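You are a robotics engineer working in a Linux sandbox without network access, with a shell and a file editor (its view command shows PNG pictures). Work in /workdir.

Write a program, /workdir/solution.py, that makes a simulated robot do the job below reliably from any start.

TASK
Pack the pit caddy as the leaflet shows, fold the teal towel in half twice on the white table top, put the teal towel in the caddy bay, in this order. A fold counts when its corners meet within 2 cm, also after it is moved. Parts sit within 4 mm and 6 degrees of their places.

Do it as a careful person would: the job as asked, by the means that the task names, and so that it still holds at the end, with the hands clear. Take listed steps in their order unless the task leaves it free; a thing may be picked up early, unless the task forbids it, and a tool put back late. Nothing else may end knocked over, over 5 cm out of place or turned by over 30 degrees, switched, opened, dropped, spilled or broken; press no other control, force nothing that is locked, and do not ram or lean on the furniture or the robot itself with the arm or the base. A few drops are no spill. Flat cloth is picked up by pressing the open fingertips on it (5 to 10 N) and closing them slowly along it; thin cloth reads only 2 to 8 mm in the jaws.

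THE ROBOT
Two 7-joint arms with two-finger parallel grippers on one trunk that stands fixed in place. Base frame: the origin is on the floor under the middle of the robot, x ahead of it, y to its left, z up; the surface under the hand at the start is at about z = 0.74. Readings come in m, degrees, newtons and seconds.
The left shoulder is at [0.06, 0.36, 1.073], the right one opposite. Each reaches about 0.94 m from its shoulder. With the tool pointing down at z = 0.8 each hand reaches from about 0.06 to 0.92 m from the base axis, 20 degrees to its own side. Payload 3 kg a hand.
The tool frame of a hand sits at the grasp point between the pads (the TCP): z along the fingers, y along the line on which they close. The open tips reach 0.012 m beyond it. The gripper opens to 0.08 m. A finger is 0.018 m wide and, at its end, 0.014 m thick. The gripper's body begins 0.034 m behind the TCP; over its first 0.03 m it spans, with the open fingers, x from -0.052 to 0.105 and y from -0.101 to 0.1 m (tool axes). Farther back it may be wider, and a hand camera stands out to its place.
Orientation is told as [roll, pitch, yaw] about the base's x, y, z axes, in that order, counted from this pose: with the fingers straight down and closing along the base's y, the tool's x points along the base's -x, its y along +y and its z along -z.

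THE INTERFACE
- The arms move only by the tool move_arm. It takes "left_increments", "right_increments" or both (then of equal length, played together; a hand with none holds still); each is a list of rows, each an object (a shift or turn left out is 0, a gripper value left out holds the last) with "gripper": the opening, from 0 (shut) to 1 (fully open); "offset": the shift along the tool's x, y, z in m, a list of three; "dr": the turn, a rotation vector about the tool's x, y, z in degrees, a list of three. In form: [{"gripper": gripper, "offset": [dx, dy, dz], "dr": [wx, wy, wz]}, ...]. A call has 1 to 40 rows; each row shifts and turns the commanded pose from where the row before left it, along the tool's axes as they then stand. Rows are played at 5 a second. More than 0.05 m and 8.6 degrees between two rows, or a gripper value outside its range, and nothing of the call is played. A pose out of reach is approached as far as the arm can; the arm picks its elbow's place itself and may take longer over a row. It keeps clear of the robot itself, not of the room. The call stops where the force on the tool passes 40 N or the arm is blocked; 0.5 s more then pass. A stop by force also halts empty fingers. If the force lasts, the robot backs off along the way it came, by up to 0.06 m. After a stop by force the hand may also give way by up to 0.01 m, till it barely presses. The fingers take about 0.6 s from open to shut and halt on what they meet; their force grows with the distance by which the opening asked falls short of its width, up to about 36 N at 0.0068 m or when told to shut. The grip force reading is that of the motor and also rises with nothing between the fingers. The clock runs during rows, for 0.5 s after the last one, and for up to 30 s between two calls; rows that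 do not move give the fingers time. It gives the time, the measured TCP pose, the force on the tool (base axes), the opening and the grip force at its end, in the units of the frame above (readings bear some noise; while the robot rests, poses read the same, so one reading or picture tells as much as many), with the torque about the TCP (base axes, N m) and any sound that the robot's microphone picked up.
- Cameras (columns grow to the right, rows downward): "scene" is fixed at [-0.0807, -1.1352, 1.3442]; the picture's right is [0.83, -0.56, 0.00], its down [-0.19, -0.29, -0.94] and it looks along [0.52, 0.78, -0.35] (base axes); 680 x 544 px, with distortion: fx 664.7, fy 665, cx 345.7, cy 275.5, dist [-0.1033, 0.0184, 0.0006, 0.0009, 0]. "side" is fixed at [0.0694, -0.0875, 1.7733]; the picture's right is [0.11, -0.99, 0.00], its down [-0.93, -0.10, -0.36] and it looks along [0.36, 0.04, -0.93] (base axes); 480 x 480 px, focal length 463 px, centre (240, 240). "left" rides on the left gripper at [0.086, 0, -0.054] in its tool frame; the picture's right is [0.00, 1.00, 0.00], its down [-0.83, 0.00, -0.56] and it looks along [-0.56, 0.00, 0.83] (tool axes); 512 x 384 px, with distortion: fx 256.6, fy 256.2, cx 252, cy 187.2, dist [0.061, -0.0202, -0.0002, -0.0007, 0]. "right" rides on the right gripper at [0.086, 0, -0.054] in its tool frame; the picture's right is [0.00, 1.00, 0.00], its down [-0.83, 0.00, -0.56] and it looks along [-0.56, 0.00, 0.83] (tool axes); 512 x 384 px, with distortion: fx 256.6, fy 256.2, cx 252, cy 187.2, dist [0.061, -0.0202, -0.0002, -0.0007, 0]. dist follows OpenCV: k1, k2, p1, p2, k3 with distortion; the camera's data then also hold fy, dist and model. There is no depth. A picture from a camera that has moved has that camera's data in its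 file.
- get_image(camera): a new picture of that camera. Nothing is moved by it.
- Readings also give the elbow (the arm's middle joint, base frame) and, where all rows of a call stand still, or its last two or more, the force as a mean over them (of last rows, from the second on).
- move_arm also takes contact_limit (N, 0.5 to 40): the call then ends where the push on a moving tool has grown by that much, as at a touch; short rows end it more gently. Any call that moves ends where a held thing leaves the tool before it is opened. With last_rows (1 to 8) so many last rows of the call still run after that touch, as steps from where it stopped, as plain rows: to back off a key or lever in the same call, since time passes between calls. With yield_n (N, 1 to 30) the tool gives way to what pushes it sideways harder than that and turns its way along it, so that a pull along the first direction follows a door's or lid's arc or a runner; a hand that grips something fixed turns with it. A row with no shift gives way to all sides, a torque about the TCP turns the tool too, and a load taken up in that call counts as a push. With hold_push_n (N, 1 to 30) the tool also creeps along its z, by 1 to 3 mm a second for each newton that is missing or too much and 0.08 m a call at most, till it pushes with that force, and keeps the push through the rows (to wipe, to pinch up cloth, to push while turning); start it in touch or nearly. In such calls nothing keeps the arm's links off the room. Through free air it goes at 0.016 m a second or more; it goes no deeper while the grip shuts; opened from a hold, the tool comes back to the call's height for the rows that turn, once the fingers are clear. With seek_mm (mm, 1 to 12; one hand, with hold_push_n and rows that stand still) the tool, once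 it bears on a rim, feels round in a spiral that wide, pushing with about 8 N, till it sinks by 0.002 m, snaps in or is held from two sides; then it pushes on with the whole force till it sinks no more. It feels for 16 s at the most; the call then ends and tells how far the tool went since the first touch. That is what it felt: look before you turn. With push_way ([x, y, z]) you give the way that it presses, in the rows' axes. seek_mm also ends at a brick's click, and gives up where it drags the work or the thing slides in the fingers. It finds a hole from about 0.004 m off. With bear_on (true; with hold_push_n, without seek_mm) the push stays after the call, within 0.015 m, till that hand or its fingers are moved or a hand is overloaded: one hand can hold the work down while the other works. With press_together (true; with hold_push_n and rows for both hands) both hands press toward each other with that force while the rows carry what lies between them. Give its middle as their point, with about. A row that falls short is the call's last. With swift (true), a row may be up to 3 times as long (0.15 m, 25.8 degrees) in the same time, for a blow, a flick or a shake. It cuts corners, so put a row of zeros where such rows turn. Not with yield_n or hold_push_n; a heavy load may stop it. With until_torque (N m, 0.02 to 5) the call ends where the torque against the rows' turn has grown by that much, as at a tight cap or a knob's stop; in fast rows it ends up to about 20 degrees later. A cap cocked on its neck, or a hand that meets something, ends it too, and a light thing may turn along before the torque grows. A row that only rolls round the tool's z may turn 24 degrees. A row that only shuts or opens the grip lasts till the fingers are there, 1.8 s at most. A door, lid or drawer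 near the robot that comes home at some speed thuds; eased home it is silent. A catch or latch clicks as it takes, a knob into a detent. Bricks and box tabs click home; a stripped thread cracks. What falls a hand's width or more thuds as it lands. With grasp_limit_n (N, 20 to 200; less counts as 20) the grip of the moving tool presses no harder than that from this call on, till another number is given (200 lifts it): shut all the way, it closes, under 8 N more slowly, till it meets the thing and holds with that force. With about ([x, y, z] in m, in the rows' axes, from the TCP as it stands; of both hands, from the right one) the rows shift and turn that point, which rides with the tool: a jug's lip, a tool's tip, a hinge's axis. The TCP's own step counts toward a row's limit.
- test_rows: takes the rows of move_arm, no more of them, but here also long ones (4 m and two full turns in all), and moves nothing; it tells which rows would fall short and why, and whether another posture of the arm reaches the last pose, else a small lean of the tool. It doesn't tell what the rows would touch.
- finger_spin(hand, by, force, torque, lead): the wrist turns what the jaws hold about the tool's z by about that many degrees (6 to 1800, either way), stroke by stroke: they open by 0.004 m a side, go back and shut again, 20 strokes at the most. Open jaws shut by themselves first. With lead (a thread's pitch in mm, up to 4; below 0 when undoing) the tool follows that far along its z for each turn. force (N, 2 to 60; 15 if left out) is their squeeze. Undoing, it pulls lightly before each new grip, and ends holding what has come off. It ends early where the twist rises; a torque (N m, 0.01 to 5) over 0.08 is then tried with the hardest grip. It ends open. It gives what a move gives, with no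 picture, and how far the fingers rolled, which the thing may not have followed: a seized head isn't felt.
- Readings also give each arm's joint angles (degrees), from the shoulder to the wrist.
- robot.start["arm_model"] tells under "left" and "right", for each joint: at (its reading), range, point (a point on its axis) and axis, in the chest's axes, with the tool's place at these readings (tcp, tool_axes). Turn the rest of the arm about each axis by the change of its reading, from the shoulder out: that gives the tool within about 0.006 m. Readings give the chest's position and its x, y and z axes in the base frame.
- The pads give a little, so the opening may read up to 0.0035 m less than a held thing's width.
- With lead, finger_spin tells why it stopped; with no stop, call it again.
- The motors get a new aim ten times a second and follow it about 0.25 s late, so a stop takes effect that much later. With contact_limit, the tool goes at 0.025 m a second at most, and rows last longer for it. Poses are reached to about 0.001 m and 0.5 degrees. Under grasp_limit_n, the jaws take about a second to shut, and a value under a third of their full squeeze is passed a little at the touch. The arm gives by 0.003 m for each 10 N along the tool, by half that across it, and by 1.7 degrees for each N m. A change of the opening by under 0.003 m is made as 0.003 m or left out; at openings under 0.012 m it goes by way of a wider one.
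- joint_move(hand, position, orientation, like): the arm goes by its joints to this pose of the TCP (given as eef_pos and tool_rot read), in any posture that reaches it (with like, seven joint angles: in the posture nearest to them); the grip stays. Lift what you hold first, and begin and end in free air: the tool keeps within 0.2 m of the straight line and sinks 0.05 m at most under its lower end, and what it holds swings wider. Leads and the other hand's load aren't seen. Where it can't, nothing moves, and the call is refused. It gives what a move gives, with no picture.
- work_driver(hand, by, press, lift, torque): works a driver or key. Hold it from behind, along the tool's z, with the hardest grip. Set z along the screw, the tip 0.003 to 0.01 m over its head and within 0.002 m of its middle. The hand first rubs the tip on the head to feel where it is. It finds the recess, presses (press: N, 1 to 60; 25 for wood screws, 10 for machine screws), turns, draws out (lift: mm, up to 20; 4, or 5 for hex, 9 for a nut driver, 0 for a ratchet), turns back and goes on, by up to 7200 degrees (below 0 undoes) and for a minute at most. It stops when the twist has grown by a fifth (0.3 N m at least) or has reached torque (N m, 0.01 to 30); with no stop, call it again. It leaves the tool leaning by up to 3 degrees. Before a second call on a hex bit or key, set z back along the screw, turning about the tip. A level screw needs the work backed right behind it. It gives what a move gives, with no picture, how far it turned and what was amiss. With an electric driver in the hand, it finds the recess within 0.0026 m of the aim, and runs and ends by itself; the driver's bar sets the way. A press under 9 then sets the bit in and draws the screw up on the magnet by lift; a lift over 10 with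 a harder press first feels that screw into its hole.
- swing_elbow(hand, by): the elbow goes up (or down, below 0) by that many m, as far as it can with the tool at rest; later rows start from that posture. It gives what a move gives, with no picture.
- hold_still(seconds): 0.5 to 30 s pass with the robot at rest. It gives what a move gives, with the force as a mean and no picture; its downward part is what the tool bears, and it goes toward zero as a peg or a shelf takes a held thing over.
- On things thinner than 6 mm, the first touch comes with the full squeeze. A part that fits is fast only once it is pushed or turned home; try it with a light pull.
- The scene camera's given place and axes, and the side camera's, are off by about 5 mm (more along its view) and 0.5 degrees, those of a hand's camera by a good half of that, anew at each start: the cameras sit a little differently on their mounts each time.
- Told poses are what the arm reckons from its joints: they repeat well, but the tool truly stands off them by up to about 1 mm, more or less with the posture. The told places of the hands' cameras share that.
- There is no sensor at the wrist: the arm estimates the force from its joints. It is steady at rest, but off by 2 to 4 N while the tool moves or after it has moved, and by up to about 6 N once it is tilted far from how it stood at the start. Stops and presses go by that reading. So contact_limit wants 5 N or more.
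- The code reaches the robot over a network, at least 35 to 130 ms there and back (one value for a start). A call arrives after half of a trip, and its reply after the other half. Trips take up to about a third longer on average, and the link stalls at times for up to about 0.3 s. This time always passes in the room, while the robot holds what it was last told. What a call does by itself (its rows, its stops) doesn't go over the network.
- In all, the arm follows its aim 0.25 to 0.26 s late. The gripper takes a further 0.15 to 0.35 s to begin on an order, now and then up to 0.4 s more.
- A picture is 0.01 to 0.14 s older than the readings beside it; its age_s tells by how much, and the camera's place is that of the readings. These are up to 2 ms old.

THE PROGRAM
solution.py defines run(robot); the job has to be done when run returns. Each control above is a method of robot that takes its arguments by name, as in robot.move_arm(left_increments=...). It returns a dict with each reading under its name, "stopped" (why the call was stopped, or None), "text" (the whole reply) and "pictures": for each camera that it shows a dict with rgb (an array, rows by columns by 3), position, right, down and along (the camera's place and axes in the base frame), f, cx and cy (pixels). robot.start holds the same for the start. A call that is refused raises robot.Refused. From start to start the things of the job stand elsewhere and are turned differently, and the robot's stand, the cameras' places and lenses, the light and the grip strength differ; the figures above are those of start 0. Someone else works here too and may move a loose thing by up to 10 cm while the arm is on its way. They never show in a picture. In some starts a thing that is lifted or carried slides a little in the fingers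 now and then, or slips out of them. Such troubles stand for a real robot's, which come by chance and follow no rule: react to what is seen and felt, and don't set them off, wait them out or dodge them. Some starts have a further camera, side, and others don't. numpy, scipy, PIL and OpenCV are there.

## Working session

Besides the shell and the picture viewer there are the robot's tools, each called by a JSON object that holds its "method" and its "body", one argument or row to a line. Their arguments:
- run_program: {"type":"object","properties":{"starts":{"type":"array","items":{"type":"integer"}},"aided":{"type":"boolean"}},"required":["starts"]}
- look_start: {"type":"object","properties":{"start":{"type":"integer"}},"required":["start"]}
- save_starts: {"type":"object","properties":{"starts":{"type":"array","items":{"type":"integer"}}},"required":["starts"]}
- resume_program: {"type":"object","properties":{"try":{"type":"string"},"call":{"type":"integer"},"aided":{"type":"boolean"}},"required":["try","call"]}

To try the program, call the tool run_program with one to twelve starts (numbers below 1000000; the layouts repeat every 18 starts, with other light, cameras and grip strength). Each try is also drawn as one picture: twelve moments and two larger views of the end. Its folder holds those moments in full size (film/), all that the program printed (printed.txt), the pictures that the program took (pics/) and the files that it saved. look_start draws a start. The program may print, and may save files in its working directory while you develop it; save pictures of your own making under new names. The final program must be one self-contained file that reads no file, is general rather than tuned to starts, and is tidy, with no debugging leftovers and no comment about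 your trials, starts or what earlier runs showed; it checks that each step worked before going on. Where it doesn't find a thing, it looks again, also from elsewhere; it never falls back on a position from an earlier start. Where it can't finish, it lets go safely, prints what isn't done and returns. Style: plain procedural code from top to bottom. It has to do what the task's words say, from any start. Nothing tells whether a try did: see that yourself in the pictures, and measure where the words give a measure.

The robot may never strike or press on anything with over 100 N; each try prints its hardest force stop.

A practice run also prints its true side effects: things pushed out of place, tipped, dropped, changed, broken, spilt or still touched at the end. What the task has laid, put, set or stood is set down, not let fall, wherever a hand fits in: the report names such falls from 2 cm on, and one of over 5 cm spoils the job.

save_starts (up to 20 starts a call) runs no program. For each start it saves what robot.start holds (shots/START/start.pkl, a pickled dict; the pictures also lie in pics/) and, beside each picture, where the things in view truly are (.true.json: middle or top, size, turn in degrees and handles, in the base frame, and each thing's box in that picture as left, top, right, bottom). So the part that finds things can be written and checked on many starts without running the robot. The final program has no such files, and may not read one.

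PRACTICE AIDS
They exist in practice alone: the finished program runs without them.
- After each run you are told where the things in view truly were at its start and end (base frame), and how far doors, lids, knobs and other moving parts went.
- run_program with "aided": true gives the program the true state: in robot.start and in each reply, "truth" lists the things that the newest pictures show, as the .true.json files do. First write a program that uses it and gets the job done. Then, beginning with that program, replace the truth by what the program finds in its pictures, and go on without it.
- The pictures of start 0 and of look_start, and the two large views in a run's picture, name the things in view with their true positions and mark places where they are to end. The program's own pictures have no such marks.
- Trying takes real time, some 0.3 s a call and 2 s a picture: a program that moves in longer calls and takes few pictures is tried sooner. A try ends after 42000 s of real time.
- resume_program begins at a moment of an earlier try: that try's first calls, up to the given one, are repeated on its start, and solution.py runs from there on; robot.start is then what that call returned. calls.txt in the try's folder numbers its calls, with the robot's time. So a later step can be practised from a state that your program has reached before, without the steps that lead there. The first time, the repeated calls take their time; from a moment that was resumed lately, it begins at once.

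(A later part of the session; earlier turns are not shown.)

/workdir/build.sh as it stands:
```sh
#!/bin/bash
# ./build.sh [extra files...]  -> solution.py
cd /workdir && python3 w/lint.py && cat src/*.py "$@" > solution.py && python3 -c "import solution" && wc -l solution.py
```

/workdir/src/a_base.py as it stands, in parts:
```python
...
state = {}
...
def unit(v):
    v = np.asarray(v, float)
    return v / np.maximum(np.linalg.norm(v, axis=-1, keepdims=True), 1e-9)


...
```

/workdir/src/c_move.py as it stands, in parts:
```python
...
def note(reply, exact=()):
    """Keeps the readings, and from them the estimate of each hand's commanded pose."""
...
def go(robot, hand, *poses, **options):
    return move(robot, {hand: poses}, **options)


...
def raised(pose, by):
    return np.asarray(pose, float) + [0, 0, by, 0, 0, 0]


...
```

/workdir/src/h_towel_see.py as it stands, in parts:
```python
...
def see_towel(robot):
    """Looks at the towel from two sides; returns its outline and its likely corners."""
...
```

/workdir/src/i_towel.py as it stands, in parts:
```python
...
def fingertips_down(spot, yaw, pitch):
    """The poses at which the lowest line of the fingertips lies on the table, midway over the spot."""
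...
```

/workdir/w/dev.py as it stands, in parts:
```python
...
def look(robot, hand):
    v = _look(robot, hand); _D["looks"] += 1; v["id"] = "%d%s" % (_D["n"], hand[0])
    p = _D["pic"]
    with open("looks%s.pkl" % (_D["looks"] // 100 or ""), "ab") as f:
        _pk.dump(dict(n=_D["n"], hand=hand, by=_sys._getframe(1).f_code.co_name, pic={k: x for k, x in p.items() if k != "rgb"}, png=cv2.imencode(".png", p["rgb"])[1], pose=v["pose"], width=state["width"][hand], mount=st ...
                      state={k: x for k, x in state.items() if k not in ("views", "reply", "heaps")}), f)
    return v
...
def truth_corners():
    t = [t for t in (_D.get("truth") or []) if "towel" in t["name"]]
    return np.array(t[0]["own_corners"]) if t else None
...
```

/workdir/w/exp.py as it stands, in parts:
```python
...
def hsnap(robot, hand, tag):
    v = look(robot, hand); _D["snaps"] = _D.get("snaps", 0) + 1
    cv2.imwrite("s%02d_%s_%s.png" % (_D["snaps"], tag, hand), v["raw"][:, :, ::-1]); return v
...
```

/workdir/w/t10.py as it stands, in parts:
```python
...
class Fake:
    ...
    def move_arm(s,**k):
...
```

```bash
cd /workdir; cat src/a_base.py src/c_move.py src/y_run.py; cat w/dev.py w/exp.py w/e1.py w/e3.py w/ck.py
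```

```text
"""Pack the pit caddy, fold the teal towel twice and lay it in the caddy's bay.

Lengths are in metres and angles in degrees, in the robot's base frame. A pose is
[x, y, z, roll, pitch, yaw]. Heights of things are counted from the table top.
"""
from collections import Counter
from contextlib import suppress
from itertools import permutations, product

import cv2
import numpy as np
from scipy import ndimage
from scipy.spatial import cKDTree
from scipy.spatial.transform import Rotation

HANDS = ("left", "right")
UP = np.array([0.0, 0.0, 1.0])
TOOL_DOWN = np.diag([-1.0, 1.0, -1.0])

state = {}


class Unfinished(Exception):
    """Tells which step of the job could not be done."""


# ---------------------------------------------------------------- geometry

def unit(v):
    v = np.asarray(v, float)
    return v / np.maximum(np.linalg.norm(v, axis=-1, keepdims=True), 1e-9)


def wrap(angle, period=360.0):
    return (angle + period / 2) % period - period / 2


def heading(v):
    v = np.asarray(v, float)
    return np.degrees(np.arctan2(v[..., 1], v[..., 0]))


def direction(angle):
    return np.stack([np.cos(np.radians(angle)), np.sin(np.radians(angle))], -1)


def length(v):
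    return np.linalg.norm(v, axis=-1)


def dot(a, b):
    return np.sum(a * b, axis=-1)


def turn(yaw, pitch=0.0, roll=0.0):
    return Rotation.from_euler("xyz", [roll, pitch, yaw], degrees=True).as_matrix()


def tool_axes(pose):
    angles = np.asarray(pose, float)[..., 3:]
    turns = Rotation.from_euler("xyz", angles.reshape(-1, 3), degrees=True).as_matrix()
    return turns.reshape(angles.shape[:-1] + (3, 3)) @ TOOL_DOWN


def pose_from(position, axes):
    return np.r_[position, Rotation.from_matrix(axes @ TOOL_DOWN).as_euler("xyz", degrees=True)]


def segment(a, b, count):
    return np.linspace(np.asarray(a, float), np.asarray(b, float), count)


def arc(radius, height, first=0.0, last=360.0, count=40):
    angles = np.radians(np.linspace(first, last, count, endpoint=last - first < 360))
    return np.c_[radius * np.cos(angles), radius * np.sin(angles), np.full(count, height)]


def lattice(*ranges):
    """All combinations of the given values, one to a row."""
    return np.stack(np.meshgrid(*ranges, indexing="ij"), -1).reshape(-1, len(ranges))


# ---------------------------------------------------------------- moving

def note(reply, exact=()):
    """Keeps the readings, and from them the estimate of each hand's commanded pose."""
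    state["reply"] = reply
    for hand in HANDS:
        pose = np.array(list(reply[hand + "_eef_pos"]) + list(reply[hand + "_tool_rot"]), float)
        aim = state["aim"].get(hand, pose)
        pose[3:] = aim[3:] + wrap(pose[3:] - aim[3:])
        error = pose - aim
        near = np.linalg.norm(error[:3]) < 0.002 and np.abs(error[3:]).max() < 0.8
        state["aim"][hand] = aim + error * (0.25 if near and hand not in exact else 1.0)
        state["pose"][hand] = pose
        state["width"][hand] = reply[hand + "_gripper_width"]


def rows_through(poses):
    """The rows that lead from the first pose through the others."""
    rows = []
    for a, b in zip(poses, poses[1:]):
        axes = tool_axes(a)
        twist = Rotation.from_matrix(axes.T @ tool_axes(b)).as_rotvec(degrees=True)
        rows.append({"offset": (axes.T @ (b[:3] - a[:3])).tolist(), "dr": twist.tolist()})
    return rows


def fine_paths(ways, step, swing):
    """Each hand's waypoints cut into equally many steps, from its commanded pose on."""
    paths = {hand: [state["aim"][hand]] for hand in ways}
    for goals in zip(*ways.values()):
        gaps = [np.asarray(goal, float) - paths[hand][-1] for hand, goal in zip(ways, goals)]
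        count = max(max(np.linalg.norm(gap[:3]) / step, np.hypot(abs(gap[3]) + abs(gap[5]), gap[4]) / swing)
                    for gap in gaps)
        for hand, goal in zip(ways, goals):
            paths[hand] += list(segment(paths[hand][-1], goal, max(int(np.ceil(count)), 1) + 1)[1:])
    return paths


def mind_elbow(robot, hand):
    """Raises an elbow that has swung outward, away from the wall beside the robot."""
    astray = np.array(state["reply"][hand + "_elbow"]) - arm_points(hand, state["pose"][hand])[0]
    if SIDE[hand] * astray[1] > 0.07:
        note(robot.swing_elbow(hand=hand, by=0.2))


def move(robot, ways, step=0.04, opening=None, **options):
    """Moves hands through their waypoints together; returns why it stopped, or None."""
    paths, batch = fine_paths(ways, step, 7.5), 10 if step >= 0.02 else 40
    for first in range(0, len(next(iter(paths.values()))) - 1, batch):
        rows = {}
        for hand, path in paths.items():
            stretch = path[first:first + batch + 1]
            rows[hand + "_increments"] = rows_through(stretch)
            if opening is not None:
                rows[hand + "_increments"][0]["gripper"] = float(np.clip(opening / 0.08, 0, 1))
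            state["aim"][hand] = stretch[-1]
        reply = robot.move_arm(**rows, **options)
        note(reply, exact=ways if reply["stopped"] else ())
        for hand in ways if step > 0.01 and not options else ():
            mind_elbow(robot, hand)
        if reply["stopped"] or "out of reach" in reply["text"]:
            return reply["stopped"] or "out of reach"
    return None


def go(robot, hand, *poses, **options):
    return move(robot, {hand: poses}, **options)


def trust_readings(*hands):
    """Counts the next move from the measured pose, which takes out the arm's steady error."""
    for hand in hands:
        state["aim"][hand] = state["pose"][hand].copy()


def set_jaws(robot, hand, opening, **options):
    note(robot.move_arm(**{hand + "_increments": [{"gripper": float(np.clip(opening / 0.08, 0, 1))}]}, **options))
    return state["width"][hand]


def in_reach(robot, ways):
    """Whether the arms can follow these waypoints from where they are."""
    paths = fine_paths(ways, 1.0, 45.0)
    try:
        reply = robot.test_rows(**{hand + "_increments": rows_through(path) for hand, path in paths.items()})
    except robot.Refused:
        return False
    return "fall short" not in reply["text"]


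def at_height(pose, height):
    return np.r_[pose[:2], state["table"] + height, pose[3:]]


def raised(pose, by):
    return np.asarray(pose, float) + [0, 0, by, 0, 0, 0]


SHOULDERS = {"left": np.array([0.06, 0.36, 1.073]), "right": np.array([0.06, -0.36, 1.073])}
SIDE = {"left": 1.0, "right": -1.0}


def wrist_yaw(hand, place, yaw):
    """The yaw as the wrist can reach it at this place, and how many degrees it has to spare."""
    middle = heading(np.asarray(place)[..., :2] - SHOULDERS[hand][:2]) - 45.0 * SIDE[hand]
    off = wrap(yaw - middle)
    return middle + off, 164.0 - np.abs(off)


def strain(hand, poses):
    """How awkward poses are for the arm, from 0 (easy) to 1 and more (not to be used)."""
    fingers = tool_axes(poses)[..., 2]
    wrist = poses[..., :3] - 0.207 * fingers - SHOULDERS[hand]
    stretch = length(wrist)
    bend = 10 + 100 * stretch - np.degrees(np.arcsin(dot(fingers[..., :2], unit(wrist[..., :2]))))
    return np.max([0 * stretch, (stretch - 0.68) / 0.11, (0.42 - stretch) / 0.12, (40 - bend) / 20,
                   (60 - wrist_yaw(hand, poses, poses[..., 5])[1]) / 45], axis=0)


ARM_RADII = np.array([0.08, 0.08, 0.08, 0.08, 0.075, 0.06, 0.05, 0.035, 0.035, 0.025])


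def arm_points(hand, poses):
    """Points along an arm whose elbow is up, from the elbow to the hand's camera."""
    across, along, fingers = np.moveaxis(tool_axes(poses), -1, 0)
    flange = poses[..., :3] - 0.207 * fingers - SHOULDERS[hand]
    wrist = flange - 0.088 * unit(flange - dot(flange, fingers)[..., None] * fingers)
    reach, line = length(wrist)[..., None], unit(wrist)
    out = (0.327 ** 2 - 0.393 ** 2 + reach ** 2) / (2 * reach)
    elbow = out * line + np.sqrt(np.maximum(0.327 ** 2 - out ** 2, 0)) * unit(UP - line[..., 2:] * line)
    palm = flange + 0.13 * fingers
    points = [*np.linspace(elbow, wrist, 5), flange, flange + 0.07 * fingers,
              palm + 0.07 * along, palm - 0.07 * along, palm + 0.09 * across]
    return np.stack(points, -2) + SHOULDERS[hand]


def effort(ways, apart=0.09):
    """The worst strain along the hands' ways; it counts too if the arms aren't this far apart."""
    worst = [strain(hand, poses) for hand, poses in ways.items()]
    if len(ways) == 2:
        left, right = (arm_points(hand, ways[hand]) for hand in HANDS)
        gaps = length(left[..., None, :] - right[..., None, :, :]) - ARM_RADII - ARM_RADII[:, None]
        worst.append((apart - gaps.min(axis=(-2, -1))) / 0.08)
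    return np.max(worst, axis=(0, -1))


def hand_blocks(opening):
    """The hand as boxes in its tool frame: low corners and high corners."""
    half = opening / 2
    blocks = [([-0.020, -0.102, -0.055], [0.020, 0.102, -0.034]),
              ([-0.030, -0.103, -0.125], [0.030, 0.103, -0.055]),
              ([-0.052, -0.030, -0.090], [-0.030, 0.030, -0.050]),
              ([0.072, -0.016, -0.082], [0.108, 0.016, -0.043]),
              ([0.030, -0.007, -0.105], [0.060, 0.007, -0.079]),
              ([0.060, -0.007, -0.090], [0.080, 0.007, -0.069]),
              ([-0.060, -0.090, -0.170], [0.060, 0.090, -0.125]),
              ([-0.075, -0.075, -0.290], [0.075, 0.075, -0.170])]
    for thick, top, bottom in ((0.015, -0.008, 0.012), (0.019, -0.014, -0.008), (0.023, -0.02, -0.014),
                               (0.027, -0.034, -0.02)):
        blocks.append(([-0.010, half, top], [0.010, half + thick, bottom]))
        blocks.append(([-0.010, -half - thick, top], [0.010, -half, bottom]))
    return np.array(blocks, np.float32).transpose(1, 0, 2)


def clearance(pose, opening, cloud):
    """The least distance from the hand at this pose to the cloud's points; 0 at the table or a wall."""
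    axes = tool_axes(pose)
    low, high = hand_blocks(opening)
    middles, sizes = pose[:3] + (low + high) / 2 @ axes.T, (high - low) / 2 @ np.abs(axes.T)
    if (middles - sizes)[:, 2].min() < state["table"] + 0.001 or ((middles + sizes)[:, :2] > state["walls"]).any():
        return 0.0
    local = ((cloud - pose[:3]) @ axes).astype(np.float32)
    local = local[(np.abs(local[:, :2]).max(axis=1) < 0.14) & (local[:, 2] < 0.045)]
    if not len(local):
        return 0.03
    outside = np.maximum(np.maximum(low - local[:, None], local[:, None] - high), 0)
    return min(0.03, float(np.sqrt((outside ** 2).sum(axis=2).min())))


def run(robot):
    state.update(aim={}, pose={}, width={}, mount={}, table=0.74, seats=make_seats(), parts=[], heaps={},
                 folds=0, way=None, released=[], spacing=0.0, rounds=0, dice=np.random.default_rng(0))
    note(robot.start)
    try:
        first_looks(robot)
        pack_caddy(robot)
        pack_towel(robot)
    except Unfinished as trouble:
        print("Not done:", trouble)
    park(robot)


# ---------------- DEV instrumentation (not part of the final program)
import pickle as _pk, time as _tm, traceback as _tb, sys as _sys
np.set_printoptions(suppress=True, precision=4, linewidth=250)
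_D = {"n": 0, "depth": 0, "looks": 0}
def _fmt(x):
    if isinstance(x, dict):
        if "foot" in x: return "<%s %s %s z%s y%.0f%s>" % (x["colour"], x["kind"], (x["foot"]*1000).round(1), np.degrees(x["axes"][:2,2]).round(1), heading(x["axes"][:,0]), " s%.2f" % x["score"] if "score" in x else "")
        if "raw" in x: return "view%s" % x.get("id", "")
        if "spot" in x: return "seat(%s %s %.3f)" % (x["colour"], x["kind"], x["rest"])
        return "{" + ",".join("%s:%s" % (k, _fmt(v)) for k, v in x.items()) + "}"
    if isinstance(x, np.ndarray): return str(x.round(4)) if x.size < 13 else "arr%s" % (x.shape,)
    if isinstance(x, (list, tuple)): return "[" + ", ".join(map(_fmt, x[:12])) + "]"
    if isinstance(x, (float, np.floating)): return "%.4g" % x
    if hasattr(x, "move_arm"): return ""
    return str(x)
def log(*a):
    with open("log.txt", "a") as f: f.write("%4d %6.1f %s%s\n" % (_D["n"], state.get("reply", {}).get("t", 0), " " * _D["depth"], " ".join(map(_fmt, a))))
def _wrap(name, args=True, pre=False, extra=None):
    f = globals().get(name)
    if f is None: return
    def g(*a, **k):
        if pre: log(">", name, *(a if args else ()))
        _D["depth"] += 1; t = _tm.process_time()
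        try: r = f(*a, **k)
        finally: _D["depth"] -= 1
        log(name, *(a if args and not pre else ()), "->", r, *(extra() if extra else ()), "cpu%.1f" % (_tm.process_time() - t) if _tm.process_time() - t > 1 else "")
        return r
    globals()[name] = g
_look = look
def look(robot, hand):
    v = _look(robot, hand); _D["looks"] += 1; v["id"] = "%d%s" % (_D["n"], hand[0])
    p = _D["pic"]
    with open("looks%s.pkl" % (_D["looks"] // 100 or ""), "ab") as f:
        _pk.dump(dict(n=_D["n"], hand=hand, by=_sys._getframe(1).f_code.co_name, pic={k: x for k, x in p.items() if k != "rgb"}, png=cv2.imencode(".png", p["rgb"])[1], pose=v["pose"], width=state["width"][hand], mount=state["mount"].get(hand), truth=_D.get("truth"),
                      state={k: x for k, x in state.items() if k not in ("views", "reply", "heaps")}), f)
    return v
class _Robot:
    def __init__(s, r): s.r = r; s.start = r.start; s.Refused = r.Refused
    def __getattr__(s, name):
        f = getattr(s.r, name)
        def g(**k):
            _D["n"] += 1
            try: r = f(**k)
            except s.Refused as e: log("REFUSED", name, str(e)[:200]); raise
            if "truth" in r: _D["truth"] = r["truth"]
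            if name == "get_image": _D["pic"] = r["pictures"][k["camera"]]
            elif name in ("swing_elbow", "joint_move"): log("SWING" if name[0] == "s" else "UNWIND", _sys._getframe(1).f_code.co_name, k["hand"], state["reply"][k["hand"] + "_elbow"], r[k["hand"] + "_elbow"], np.round(state["reply"][k["hand"] + "_joint angles"]), np.round(r[k["hand"] + "_joint angles"]))
            elif name == "test_rows":
                if "fall short" in r["text"]: log("short:", r["text"][:130].replace("\n", " "))
            else:
                snd = [l for l in r["text"].splitlines() if "sound" in l.lower() or "heard" in l.lower()]
                extra = [l for l in r["text"].splitlines() if "out of reach" in l or (l.split(":")[0] not in r and not l.startswith(("chest", "left_", "right_", "t:")))]
                if "blocked" in str(r.get("stopped")): log("BLOCK", r["left_elbow"], r["right_elbow"], np.round(r["left_joint angles"]), np.round(r["right_joint angles"]))
                if extra and not r.get("stopped"): log("TEXT", " | ".join(extra)[:400])
                if r.get("stopped") or snd or "contact_limit" in k or "hold_push_n" in k:
                    log("STOP" if r.get("stopped") else "move", str(r.get("stopped")).replace("the force on the tool changed by as much as was asked","touch")[:330], snd, *[(h[0], np.array(r[h + "_eef_pos"]), np.array(r[h + "_force"]), r[h + "_gripper_width"], *((np.array(r[h + "_torque"]), np.array(r[h + "_tool_rot"])) if "hold_push_n" in k else ())) for h in HANDS if h + "_increments" in k])
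            return r
        return g
for _n in ("find_caddy", "find_leaflet", "find_mount", "nothing_moved", "in_reach"): _wrap(_n, args=False)
for _n in ("refit_caddy",): _wrap(_n)
for _n in ("check_grip", "set_jaws"): _wrap(_n)
_wrap("plan_transfer", args=False)
for _n in ("fill_seat", "pick_up", "insert", "shift", "set_down"): _wrap(_n, pre=True)
_wrap("survey", extra=lambda: (len(state["views"]), state["parts"]))
_pl = part_likeness
def part_likeness(views, part, *a, **k):
    r = _pl(views, part, *a, **k)
    if _sys._getframe(1).f_code.co_name in ("pick_up", "fill_seat") or (_sys._getframe(1).f_code.co_name == "nothing_moved" and r < 0.5): log("likeness", views, part, r)
    return r
_run = run
def run(robot):
    try: _run(_Robot(robot))
    except Exception: log(_tb.format_exc()); print(_tb.format_exc()[-600:])
    log("END", [s["filled"] for s in state["seats"]]); _pk.dump({k: x for k, x in state.items() if k not in ("views", "reply")}, open("state.pkl", "wb"))
    print("calls", _D["n"], "looks", _D["looks"], "filled", sum(s["filled"] for s in state["seats"]))
for _n in ("plan_lift", "clean_edge"): _wrap(_n, args=False)
_wrap("lay_down", args=False, extra=lambda: (state["way"], state["aim"]["left"].round(2), state["aim"]["right"].round(2)))
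_wrap("nip", extra=lambda: (state["width"],))
for _n in ("pull_taut", "edge_near"): _wrap(_n)
for _n in ("fold_along", "fold_across", "take_ridge", "draw_packet", "give_up"): _wrap(_n, pre=True)
_wrap("spread_once", args=False, pre=True)
_lo = loop_of
def loop_of(o, *a):
    r = _lo(o, *a); c, st = rectangle_of(o); log("RECT", (length(np.roll(c, -1, 0) - c) * 1000).round(), round(st * 1000, 1), "->", r); return r

_wrap("take_corner", args=False)
def plane_img(v, lo, hi, res=.001):
    P = np.stack(np.broadcast_arrays(np.arange(hi[0], lo[0], -res)[:, None], np.arange(hi[1], lo[1], -res)[None], .742), -1)
    uv = project(v, P).astype(np.float32)
    return np.uint8(255 * np.clip(cv2.remap(v["rgb"], uv[..., 0], uv[..., 1], cv2.INTER_CUBIC)[:, :, ::-1] * .7, 0, 1) ** .7).copy()
def save_img(tag, im):
    _D["snaps"] = _D.get("snaps", 0) + 1; cv2.imwrite("s%02d_%s.png" % (_D["snaps"], tag), im)
def truth_corners():
    t = [t for t in (_D.get("truth") or []) if "towel" in t["name"]]
    return np.array(t[0]["own_corners"]) if t else None
def draw_outline(views, o, tag="see"):
    mid = (o.min(0) + o.max(0)) / 2; lo, hi, res = mid - .26, mid + .26, .0012
    im = plane_img(min(views, key=lambda v: length(v["at"][:2] - mid)), lo, hi, res)
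    px = lambda p: (int((hi[1] - p[1]) / res), int((hi[0] - p[0]) / res))
    for p in o[::2]: cv2.circle(im, px(p), 0, (0, 255, 255), -1)
    for c in corners_of(o, views)[:7]:
        cv2.line(im, px(c["tip"]), px(c["tip"] + .03 * c["inward"]), (0, 0, 255), 1); cv2.putText(im, "%.2f%s" % (c["score"], "f" * int(c["flat"])), px(c["tip"] - .02 * c["inward"] + [0, .015]), 0, .45, (0, 0, 200), 1)
    tc = truth_corners()
    if tc is not None:
        for k, p in enumerate(tc): cv2.circle(im, px(p), 3, (255, 0, 255), 1); cv2.putText(im, str(k), px(p + [0, -.005, 0]), 0, .4, (255, 0, 255), 1)
        log("TRUE", tc.ravel(), np.array([length(tc[i] - tc[j]) for i, j in ((0, 1), (1, 2), (2, 3), (3, 0), (0, 2), (1, 3))]).round(3))
    cv2.putText(im, "n%d mid %.2f %.2f area %.4f" % (_D["n"], *mid, area_of(o)), (4, im.shape[0] - 6), 0, .45, (255, 0, 0), 1)
    save_img(tag, im)
_to = towel_outline
def towel_outline(views, *a, **k):
    o = _to(views, *a, **k)
    if o is not None and _sys._getframe(1).f_code.co_name in ("see_towel", "see_packet"): draw_outline(views, o)
    return o

_pl2 = plan_lift
def plan_lift(robot, o, cs):
    picks, poses = _pl2(robot, o, cs)
    name = "s%02d_see.png" % _D["snaps"]; im = cv2.imread(name); hi = centre_of(o) + .26
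    px = lambda p: (int((hi[1] - p[1]) / .0012), int((hi[0] - p[0]) / .0012))
    for p in poses.values():
        for s in (-1, 1): cv2.circle(im, px(p[:2] + s * .032 * direction(p[5] + 90)), 5, (255, 255, 255), 2)
    cv2.imwrite(name, im); return picks, poses

def scene_snap(robot, tag):
    im = robot.get_image(camera="scene")["pictures"]["scene"]["rgb"][:, :, ::-1]
    cv2.imwrite("h%02d_%s.jpg" % (_D.get("snaps", 0), tag), im)
_ho = hang_out
def hang_out(robot, hands):
    r = _ho(robot, hands); log("HANG", r, state["width"])
    if _D.get("shake_snaps"): scene_snap(robot, "b")
    return r


# ---------------- experiment harness: resume from a packed state
def _packed_state(robot):
    import glob as _g
    best = None
    for f in sorted(_g.glob("/workdir/ckpt/*.pkl")):
        s = _pk.load(open(f, "rb"))
        if s["_id"] == CKPT: best = s
    state.update(best); state.update(aim={}, folds=0, way=None, rounds=0, parts=[])
    note(robot.start)
    _D["truth"] = robot.start.get("truth")
def towel_truth():
    return [t for t in (_D.get("truth") or []) if "towel" in t["name"]]
def snap(robot, tag="", cams=("scene", "side")):
    for c in cams:
        try: r = robot.get_image(camera=c)
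        except Exception as e: continue
        _D["snaps"] = _D.get("snaps", 0) + 1
        cv2.imwrite("s%02d_%s_%s.png" % (_D["snaps"], tag, c), r["pictures"][c]["rgb"][:, :, ::-1])
    log("SNAP", tag)
def run(robot):
    r = _Robot(robot)
    try:
        _packed_state(r); experiment(r)
    except Exception: log(_tb.format_exc()); print(_tb.format_exc()[-600:])
    _pk.dump({k: x for k, x in state.items() if k not in ("views", "reply")}, open("state.pkl", "wb"))
def tpinch(robot, hand, xy, yaw, opening=0.04, pitch=0, push=7, n=8):
    pose = np.array([xy[0], xy[1], 0.74 + 0.012, 0, pitch, yaw], float)
    hop(robot, {hand: raised(pose, 0.12)}, opening=opening)
    go(robot, hand, raised(pose, 0.012), step=0.03)
    rows = [{}] * 3 + [{"gripper": opening / 0.08 * (1 - (k + 1) / n)} for k in range(n)] + [{}] * 2
    r = robot.move_arm(**{hand + "_increments": rows}, hold_push_n=push, push_way=(tool_axes(pose).T @ -UP).tolist(), grasp_limit_n=200)
    note(r, exact=(hand,))
def hsnap(robot, hand, tag):
    v = look(robot, hand); _D["snaps"] = _D.get("snaps", 0) + 1
    cv2.imwrite("s%02d_%s_%s.png" % (_D["snaps"], tag, hand), v["raw"][:, :, ::-1]); return v
def own(robot, k=None):
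    robot.get_image(camera="side")
    c = np.array(towel_truth()[0]["own_corners"]); return c if k is None else c[k]
def pair(x, z, y0, half, pitch=0):
    return {"left": np.r_[x, y0 + half, z, 0, pitch, -90], "right": np.r_[x, y0 - half, z, 0, pitch, 90]}
def both(robot, poses, **k):
    return move(robot, {h: [p[h] for p in poses] for h in HANDS}, **k)
def top(robot, tag="t", x=0.45, y=-0.24):
    hop(robot, {"left": np.r_[0.44, 0.3, 1.08, 0, 20, 0], "right": np.r_[x + .1, y, 1.12, 0, 34, 0]}, opening=0.08)
    hsnap(robot, "right", tag); snap(robot, tag, ("side",))
def stretch(robot, x, z, y0, h0, hmax=0.24):
    both(robot, [pair(x, z, y0, h0)], step=0.03)
    both(robot, [pair(x, z, y0, hmax)], step=0.005, contact_limit=5)
    return (state["pose"]["left"][1] - state["pose"]["right"][1]) / 2
def edge_pinch(robot, hand, c, other, inside, along=0.018, inward=0.02, w=0.05, **k):
    e = unit((other - c)[:2]); n = np.array([-e[1], e[0]]); n *= np.sign(n @ (inside - c)[:2])
    xy = c[:2] + along * e + inward * n
    tpinch(robot, hand, xy, wrist_yaw(hand, xy, heading(e))[0], w, n=10, **k)
def home(robot):
    for h in HANDS:
        hop(robot, {h: np.r_[0.5, 0.1 if h == "left" else -0.4, 1.05, 0, 0, -30 * SIDE[h]]})
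        note(robot.swing_elbow(hand=h, by=0.2))
def lean(p, deg):
    """fingers lean toward +x by deg"""
    return {h: pose_from(q[:3], turn(0, -deg) @ tool_axes(q)) for h, q in p.items()}
def pinch2(robot, hand, xy, inward, w, roll=0, push=7, n=10, pitch=0, flip=0):
    """inward: unit vector from the edge into the cloth; roll>0 lowers the outer finger"""
    yaw = wrist_yaw(hand, xy, heading(inward) - 90 + flip)[0]
    pose = np.array([xy[0], xy[1], 0.752, 0, pitch, yaw], float)
    ax = np.cross(np.r_[inward, 0], UP)
    pose = pose_from(pose[:3], Rotation.from_rotvec(ax * roll, degrees=True).as_matrix() @ tool_axes(pose)); pose[5] = yaw
    hop(robot, {hand: raised(pose, 0.05)}, opening=w)
    go(robot, hand, raised(pose, 0.008), step=0.02)
    rows = [{}] * 4 + [{"gripper": w / 0.08 * (1 - (k + 1) / n)} for k in range(n)] + [{}] * 2
    note(robot.move_arm(**{hand + "_increments": rows}, hold_push_n=push, push_way=(tool_axes(pose).T @ -UP).tolist(), grasp_limit_n=200), exact=(hand,))
    return pose
def unjam(robot):
    go(robot, "right", state["aim"]["right"] + [0.12, -0.1, 0.1, 0, 0, 0])
    hop(robot, {"left": rest_pose("left")})
    hop(robot, {"right": np.r_[0.55, -0.35, 1.0, 0, 0, 0]}); note(robot.swing_elbow(hand="right", by=0.2))
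def nip_rows(w, slide=0.0, n=10):
    return [{}] * 4 + [{"gripper": w / 0.08 * (1 - (k + 1) / n), "offset": [0, slide / n, 0]} for k in range(n)] + [{}] * 2
def nip_both(robot, poses, w=0.04, push=7):
    hop(robot, {h: raised(p, 0.10) for h, p in poses.items()}, opening=w)
    for h in poses: note(robot.swing_elbow(hand=h, by=0.2))
    move(robot, {h: [raised(p, 0.010)] for h, p in poses.items()}, step=0.03)
    for h, p in poses.items():
        note(robot.move_arm(**{h + "_increments": nip_rows(w)}, hold_push_n=push, push_way=(tool_axes(p).T @ -UP).tolist(), grasp_limit_n=200), exact=(h,))
def report(robot, tag):
    snap(robot, tag, ("side",)); c = np.array(towel_truth()[0]["own_corners"])
    log("DIST", tag, np.array([length(c[i] - c[j]) for i, j in ((0, 1), (1, 2), (2, 3), (3, 0), (0, 2), (1, 3))]))
def press_drag(robot, spots, way, push=4, step=0.008, pitch=-15):
    across = heading(spots["left"] - spots["right"]) - 90
    poses = {h: fingertips_down(spots[h], wrist_yaw(h, spots[h], across - 90 * SIDE[h])[0], pitch) for h in spots}
    stand_back(robot)
    move(robot, approach(poses), opening=0)
    move(robot, {h: [raised(p, 0.03)] for h, p in poses.items()})
    for h in poses: trust_readings(h)
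    move(robot, {h: [raised(p, 0.005)] for h, p in poses.items()})
    n = int(length(way) / step)
    rows = {h + "_increments": [{}] * 5 + [{"offset": (np.r_[way, 0] / n @ tool_axes(p)).tolist()}] * n for h, p in poses.items()}
    note(robot.move_arm(**rows, hold_push_n=push, push_way=(-UP @ tool_axes(poses["left"])).tolist()), exact=HANDS)
    move(robot, {h: [raised(state["aim"][h], 0.05)] for h in poses})
def two_nips(robot, spots, closing=None, pitch=-15):
    across = heading(spots["left"] - spots["right"]) - 90
    poses = {h: fingertips_down(spots[h], wrist_yaw(h, spots[h], across - 90 * SIDE[h])[0], pitch) for h in spots}
    stand_back(robot)
    move(robot, approach(poses), opening=NIP_OPENING)
    return [nip(robot, h, p) for h, p in poses.items()]
def fixed_lay(robot, x, y, lead, spacing, hang, hands=HANDS, head=0.0):
    w = lay_ways(np.array([[x, y, head, lead]]), {h: -15 for h in hands}, spacing, hang)
    lead_in = abreast({h: w[h][0][0] for h in w})
    return lay_down(robot, {h: np.vstack([lead_in[h], w[h][0][1:]]) for h in w})
def quick(robot, tag):
    """side camera plan view with true corners"""
    go_up = {h: [np.r_[0.42, (0.25 if h == "left" else -0.62), 1.05, state["aim"][h][3:]]] for h in HANDS}
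    stand_back(robot); move(robot, go_up)
    v = make_view(robot.get_image(camera="side")["pictures"]["side"]); c = truth_corners(); mid = c[:, :2].mean(0)
    lo, hi, res = mid - .26, mid + .26, .0012; im = plane_img(v, lo, hi, res)
    for k, p in enumerate(c): cv2.circle(im, (int((hi[1] - p[1]) / res), int((hi[0] - p[0]) / res)), 3, (255, 0, 255), 1)
    save_img(tag, im); log("TRUE", tag, c.ravel(), np.array([length(c[i] - c[j]) for i, j in ((0, 1), (1, 2), (2, 3), (3, 0), (0, 2), (1, 3))]).round(3))
    return c[:, :2]
def sweep_lay(robot, hands, way, hang, end=0.012):
    a = {h: state["aim"][h].copy() for h in hands}
    z0 = {h: fingertips_down(a[h][:2], a[h][5], a[h][4])[2] for h in hands}
    course = [(0, hang + 0.02), (0.8 * hang, 0.72 * hang), (1.5 * hang, end + 0.01), (1.5 * hang + 0.02, end)]
    return move(robot, {h: [np.r_[a[h][:2] + way * s, z0[h] + z, a[h][3:]] for s, z in course] for h in hands}, step=0.012)

CKPT = 127
LIFTS = (0.15, 0.15)
def layers(tag):
    tc = truth_corners(); w = state["way"]
    if "order" not in _D:
        order = [0,1,2,3] if tc[:2,2].sum() < tc[2:,2].sum() else [2,3,0,1]; a = -(tc[:,:2] @ w)
        _D["order"] = order if a[order[0]] < a[order[1]] else [order[1], order[0], order[3], order[2]]
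    t = tc[_D["order"]] - tc[_D["order"][3]]
    print(tag, np.round(-t[:3,:2] @ w * 1000), np.round(t[:3,:2] @ left_of(w) * 1000), np.round(t[:3,2]*1000), "max %.0f" % (1000 * length(tc[:,None] - tc).max()))

def strip_info():
    tc = truth_corners(); w = state["way"]; print("strip back", np.round(-(tc[:,:2]-tc[0,:2]) @ w * 1000), "along", np.round((tc[:,:2]-tc[:,:2].mean(0)) @ left_of(w) * 1000), "z", np.round((tc[:,2]-.74)*1000))
_lf = lift
def lift(robot, hands, h):
    if h == .22:
        print("widths", state["width"]); [hsnap(robot, x, "nip") for x in HANDS]
    r = _lf(robot, hands, h)
    if h == .22: [hsnap(robot, x, "up") for x in HANDS]; snap(robot, "hang", ("scene",))
    return r
def experiment(robot):
    state.update(way=state["_way"], folds=state["_folds"])
    o, _ = see_towel(robot); fold_along(robot, *clean_edge(o, state["way"]))
    o, _ = see_towel(robot); strip_info(); fold_across(robot, *loop_of(o, state["way"], *STRIP[:2], .02))
    o = see_packet(robot); layers("packet"); loop_of(o, state["way"], *PACKET)

# ---- batch: fewer rounds
_ft = pack_towel
def pack_towel(robot):
    state["rounds"] = 38; log("PACKED"); _D["shake_snaps"] = True
    _ft(robot); log("DONE")
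from lk import *
run,n,i=sys.argv[1],int(sys.argv[2]),int(sys.argv[3])
L=[L for L in looks(run) if L['n']<=n][-1]; s=pickle.load(open('/workdir/runs/%s/state.pkl'%run,'rb')); s.update(L['state']); s['_id']=i; s['_way']=L['state']['way']; s['_folds']=L['state']['folds']
pickle.dump(s,open('/workdir/ckpt/%d.pkl'%i,'wb')); print(L['n'],L['by'],s['_way'],s['towel'])
```

```bash
cd /workdir; ls runs | tail -20; ls runs/066_start27; cat runs/066_start27/log.txt | cut -c1-220 | head -60; cat w/lk.py
```

```text
061_start20
061_start4
061_start7
061_start9
062_start11
063_start11
064_start21
064_start22
064_start23
064_start24
064_start26
064_start27
064_start28
064_start32
064_start33
064_start34
064_start37
064_start7
065_start27
066_start27
calls.txt
film
film.png
log.txt
looks.pkl
pics
printed.txt
s01_see.png
s02_see.png
solution.py
state.pkl
   2  730.9 SWING stand_back left [-0.0479, 0.223, 1.349] [-0.034, 0.2571, 1.368] [ 151.   38. -124.  133.   35.   73.  -80.] [ 160.   32. -130.  134.   29.   69.  -76.]
   3  732.0 SWING stand_back right [0.1282, -0.346, 1.392] [0.1282, -0.346, 1.392] [  4.  -2.   7. 117.   3.  65. -81.] [  4.  -2.   7. 117.   3.  65. -81.]
   6  736.9 UNWIND unwind left [0.0943, 0.201, 1.356] [0.0549, 0.3401, 1.399] [ 104.   35. -121.  131.   21.   88.  -31.] [-21. -16.  12. 132.   0.  84. -10.]
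  10  745.9 TRUE [ 0.409 -0.288  0.741  0.631 -0.246  0.741  0.549  0.126  0.757  0.344  0.099  0.741] [0.226 0.381 0.207 0.392 0.437 0.449]
  10  745.9 clean_edge -> [[ 0.6296 -0.2464], [0.5529 0.1337]] 
  10  745.9 > fold_along  [ 0.6296 -0.2464] [0.5529 0.1337]
  11  745.9  in_reach -> True 
  13  749.1  edge_near view13l [0.4289 0.1087] [-0.1977  0.9803] -> [0.4283 0.1116] 
  13  749.1  edge_near view13l [0.5588 0.1043] [0.9803 0.1977] -> [0.5583 0.1042] 
  14  749.1  edge_near view14r [ 0.5056 -0.2714] [ 0.1977 -0.9803] -> [ 0.5059 -0.2733] 
  14  749.1  edge_near view14r [ 0.6236 -0.2169] [0.9803 0.1977] -> [ 0.6231 -0.217 ] 
  16  750.6   move None [] [l, [0.429  0.106  0.7589], [ 0.  -1.2 -0.6], 0.0501]
  17  752.2   move None [] [l, [0.4299 0.1048 0.7556], [0.5 0.2 5.2], 0.0022, [-0.14 -0.08  0.13], [ -0.1  11.8 -78.5]]
  18  756.9  nip  {left:[  0.4291   0.1059   0.7536   0.      12.     -78.5965]} -> True {left:0.0022,right:0.0501} 
  20  758.5   move None [] [r, [ 0.5022 -0.2567  0.7598], [-1.   2.  -0.2], 0.0501]
  21  760.0   move None [] [r, [ 0.502  -0.2559  0.7553], [-1.9  1.1  5.5], 0.002, [-0.04 -0.16  0.  ], [ -0.2 -15.  101.4]]
  22  765.8  nip  {right:[  0.5021  -0.2562   0.7539   0.     -15.     101.4035]} -> True {left:0.0022,right:0.002} 
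  24  768.4   STOP stopped in row 3 (left hand): touch; the commanded pose now lies on the row's line, as far along as the tool got [] [l, [0.4272 0.1125 0.9255], [-0.3 -4.5  0. ], 0.0022] [r, [ 0.5025 -0.2629  0.9254], 
  25  770.7  pull_taut  0.389 -> 0.377 
  26  770.7   in_reach -> True 
  29  779.6  lay_down -> True [-0.9397 -0.342 ] [  0.43   0.1    0.77  -0.02  12.   -69.97] [  0.56  -0.26   0.77   0.02 -15.   109.92] 
  31  782.5 fold_along -> True 
  33  785.1 SWING stand_back left [0.076, 0.32, 1.397] [0.076, 0.32, 1.397] [ 10.  -9.  27. 131.  -3.  67. -32.] [ 10.  -9.  27. 131.  -3.  67. -32.]
  34  785.9 SWING stand_back right [0.1279, -0.3491, 1.392] [0.1279, -0.3491, 1.392] [  -3.   -2.   10.  126.   17.   61. -112.] [  -3.   -2.   10.  126.   17.   61. -112.]
  37  788.9 TRUE [ 0.659 -0.247  0.741  0.67  -0.222  0.742  0.519  0.137  0.755  0.554  0.135  0.742] [0.027 0.39  0.037 0.396 0.409 0.375]
  37  788.9 RECT [389. 129. 404. 137.] 15.3 -> None
  37  788.9 Traceback (most recent call last):
  File "solution.py", line 2259, in run
    _packed_state(r); experiment(r)
                      ~~~~~~~~~~^^^
  File "solution.py", line 2382, in experiment
    o, _ = see_towel(robot); strip_info(); fold_across(robot, *loop_of(o, state["way"], *STRIP[:2], .02))
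                                           ~~~~~~~~~~~^^^^^^^^^^^^^^^^^^^^^^^^^^^^^^^^^^^^^^^^^^^^^^^^^^^
TypeError: Value after * must be an iterable, not NoneType

import sys; sys.path.insert(0,'/workdir')
import pickle, numpy as np, cv2
import solution as S
S.log=lambda *a: None
def looks(run):
    import glob; out=[]
    for name in sorted(glob.glob('/workdir/runs/%s/looks*.pkl'%run)):
        f=open(name,'rb')
        while True:
            try: out.append(pickle.load(f))
            except EOFError: break
    return out
def view(L):
    v=S.make_view({**L['pic'],'rgb':cv2.imdecode(L['png'],1)},L['mount']); v['pose']=L['pose']; v['hidden']=S.finger_mask(v,L['pose'],L['width']); return v
def sheet(items,cols,out='/workdir/w/a.png',scale=1):
    ims=[]
    for t,im in items:
        im=cv2.resize(np.ascontiguousarray(im),None,fx=scale,fy=scale,interpolation=cv2.INTER_AREA); cv2.putText(im,t,(4,16),0,.5,(0,255,255),1); ims.append(im)
    while len(ims)%cols: ims.append(ims[0]*0)
    cv2.imwrite(out,np.vstack([np.hstack(ims[i:i+cols]) for i in range(0,len(ims),cols)]))
def bgr(L): return cv2.imdecode(L['png'],1)[:,:,::-1]
```

```bash
cd /workdir; python3 -c "
import cv2,numpy as np
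a=[cv2.imread('runs/066_start27/s0%d_see.png'%k) for k in (1,2)]
cv2.imwrite('w/a.png',cv2.resize(np.hstack(a),None,fx=1.4,fy=1.4))"
```

```text
(no output)
```

View /workdir/w/a.png

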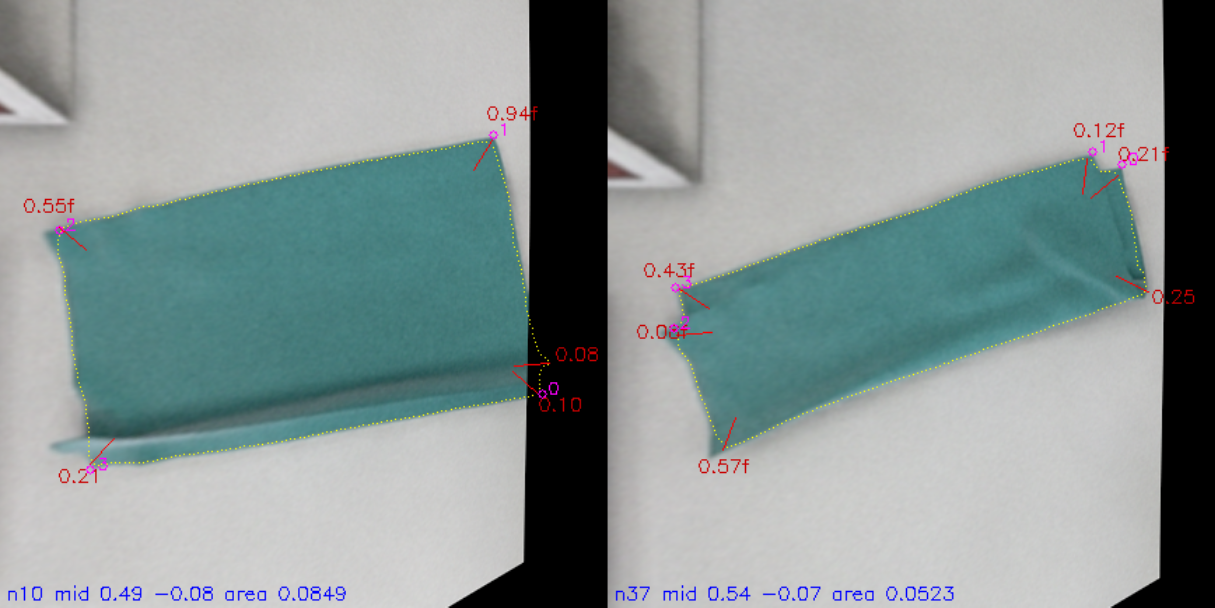

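```bash
cd /workdir/w; cat t17.py | head -40; python3 t17.py 2>&1 | tail -70
```

```text
from lk import *
for run in sys.argv[1:]:
    A=looks(run)
    see=[(a,b) for a,b in zip(A,A[1:]) if a['by']==b['by']=='<listcomp>' and a['hand']=='left' and b['hand']=='right' or (a['by']==b['by']=='see_towel' and a['hand']=='left')]
    for L in [l for l in A if l['by']=='fold_along' and l['hand']=='left']:
        before=[p for p in see if p[1]['n']<L['n']][-1]; after=[p for p in see if p[0]['n']>L['n']]
        if not after: continue
        after=after[0]; S.state.update(before[0]['state'])
        o=S.towel_outline([view(l) for l in before],*S.work_area()); e=S.clean_edge(o,S.state['way'])
        if e is None: print(run,L['n'],'none'); continue
        miss=[S.length(o-c).min()*1000 for c in e]
        ahead=S.unit(e[1]-e[0]); al,dp=(o-e[0])@ahead,(o-e[0])@S.left_of(ahead)
        far=[dp[(dp>.15)&(abs(al-a)<.01)].max(initial=0)*1000 for a in (.02,.06,.195,.33,.37)]
        tc=np.array([t for t in after[0]['truth'] if 'towel' in t['name']][0]['own_corners'])
        S.state.update(after[0]['state']); o2=S.towel_outline([view(l) for l in after],*S.work_area()); c,st=S.rectangle_of(o2)
        print(run[4:],L['n'],'miss',np.round(miss),'far',np.round(far),'gaps',np.round(S.length(tc[[0,2]]-tc[[1,3]])*1000),'stray %.1f'%(st*1000),np.round(S.length(np.roll(c,-1,0)-c)*1000),np.round(S.length(o2[:,None]-c).min(0)*1000))
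```

```bash
cd /workdir; cp w/e1.py w/e1_margin.py; cat > w/e1.py <<'E'

CKPT = 127
def tc(robot, tag):
    look(robot, "right"); c = truth_corners(); print(tag, np.round(c[2]*1000), np.round(c[3]*1000), np.round(c[0]*1000)); return c
def experiment(robot):
    state.update(way=state["_way"], folds=state["_folds"])
    o, _ = see_towel(robot); c = tc(robot, "start")
    note(robot.hold_still(seconds=30)); tc(robot, "wait30")
    inward = unit(unit(c[1]-c[2]) + unit(c[3]-c[2]))[:2]
    p = fingertips_down(c[2,:2] + .008*inward, -90, 0)
    go(robot, "left", raised(p, .2), raised(p, .05), opening=0)
    for n in (5, 40, 120):
        go(robot, "left", raised(p, .005))
        for k in range(max(n//40,1)): note(robot.move_arm(left_increments=[{}]*min(n,40), hold_push_n=4), exact=["left"])
        go(robot, "left", raised(p, .05)); tc(robot, "press%d" % n)
    note(robot.hold_still(seconds=15)); tc(robot, "wait15")
    hsnap(robot, "left", "c")
E
./build.sh w/dev.py w/exp.py w/e1.py
```

```text
dup []
undefined set() shadow {('likeness', 'product'), ('fill_seat', 'lift'), ('project', 'flat'), ('sight_lines', 'flat'), ('seat_goal', 'lift'), ('straight_run', 'run'), ('finger_mask', 'block'), ('add', 'shift')}
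unused ['on_level'] long lines 11
2375 solution.py
```

{"method": "resume_program", "body": {
  "try": "064_start27",
  "call": 484,
  "aided": true
}}

```text
start 27: the program ran to its end; ended at 838 s after 31 calls; force stops 0; side effects: none; picture: runs/067_start27/film.png
truly, at the start (base frame, m): white dish wheel middle [0.271, 0.147, 0.752], turned -86.0 degrees; white dish wheel middle [0.394, 0.13, 0.752], turned -109.0 degrees; white dish wheel middle [0.595, 0.062, 0.752], turned -1.0 degrees; white dish wheel middle [0.485, 0.068, 0.752], turned -14.0 degrees; red oil bottle middle [0.324, 0.05, 0.784], turned 107.0 degrees; yellow oil bottle middle [0.343, -0.082, 0.784], turned -135.0 degrees; green oil bottle middle [0.599, 0.227, 0.784], turned -31.0 degrees; purple oil bottle middle [0.398, 0.052, 0.784], turned -70.0 degrees; short race pack middle [0.519, -0.044, 0.788], turned -52.0 degrees; short race pack middle [0.424, -0.026, 0.788], turned -128.0 degrees; teal towel middle [0.687, -0.143, 0.761], its own corners [[0.659, -0.113, 0.741], [0.605, -0.196, 0.743], [0.79, -0.18, 0.741], [0.752, -0.027, 0.754]], 25% lying open; white table top top [0.55, -0.1, 0.74], turned -90.0 degrees; caddy bay top [0.358, 0.33, 0.744], turned -90.0 degrees; pit caddy middle [0.41, 0.33, 0.799], turned -90.0 degrees; leaflet middle [0.736, 0.327, 0.873], turned -90.0 degrees
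truly, at the end (base frame, m): white dish wheel middle [0.503, 0.417, 0.806], turned -85.0 degrees; white dish wheel middle [0.503, 0.418, 0.831], turned 103.0 degrees; white dish wheel middle [0.503, 0.418, 0.781], turned 159.0 degrees; white dish wheel middle [0.503, 0.418, 0.756], turned -143.0 degrees; red oil bottle middle [0.477, 0.358, 0.788], turned 37.0 degrees; yellow oil bottle middle [0.529, 0.358, 0.788], turned 171.0 degrees; green oil bottle middle [0.477, 0.228, 0.788], turned -1.0 degrees; purple oil bottle middle [0.53, 0.227, 0.788], turned -105.0 degrees; short race pack middle [0.503, 0.272, 0.792], turned -90.0 degrees; short race pack middle [0.503, 0.314, 0.792], turned -90.0 degrees; teal towel middle [0.47, -0.079, 0.745], its own corners [[0.409, -0.288, 0.741], [0.631, -0.246, 0.741], [0.55, 0.129, 0.75], [0.344, 0.099, 0.741]], 81% lying open; white table top top [0.55, -0.1, 0.74], turned -90.0 degrees; caddy bay top [0.357, 0.33, 0.744], turned -90.0 degrees; pit caddy middle [0.409, 0.33, 0.799], turned -90.0 degrees; leaflet middle [0.736, 0.327, 0.873], turned -90.0 degrees; yellow club t-shirt middle [0.425, -0.458, 0.776], its own corners (two of the hem, then the upper outer ends) [[0.346, -0.458, 0.742], [0.417, -0.447, 0.742], [0.472, -0.55, 0.741], [0.37, -0.375, 0.741]], the middle of its top edge [0.506, -0.47, 0.745], 19% lying open
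start [549. 126. 757.] [344.  99. 741.] [ 409. -288.  741.]
wait30 [549. 126. 757.] [344.  99. 741.] [ 409. -288.  741.]
press5 [550. 129. 750.] [344.  99. 741.] [ 409. -288.  741.]
press40 [550. 129. 750.] [344.  99. 741.] [ 409. -288.  741.]
press120 [550. 129. 750.] [344.  99. 741.] [ 409. -288.  741.]
wait15 [550. 129. 750.] [344.  99. 741.] [ 409. -288.  741.]
```

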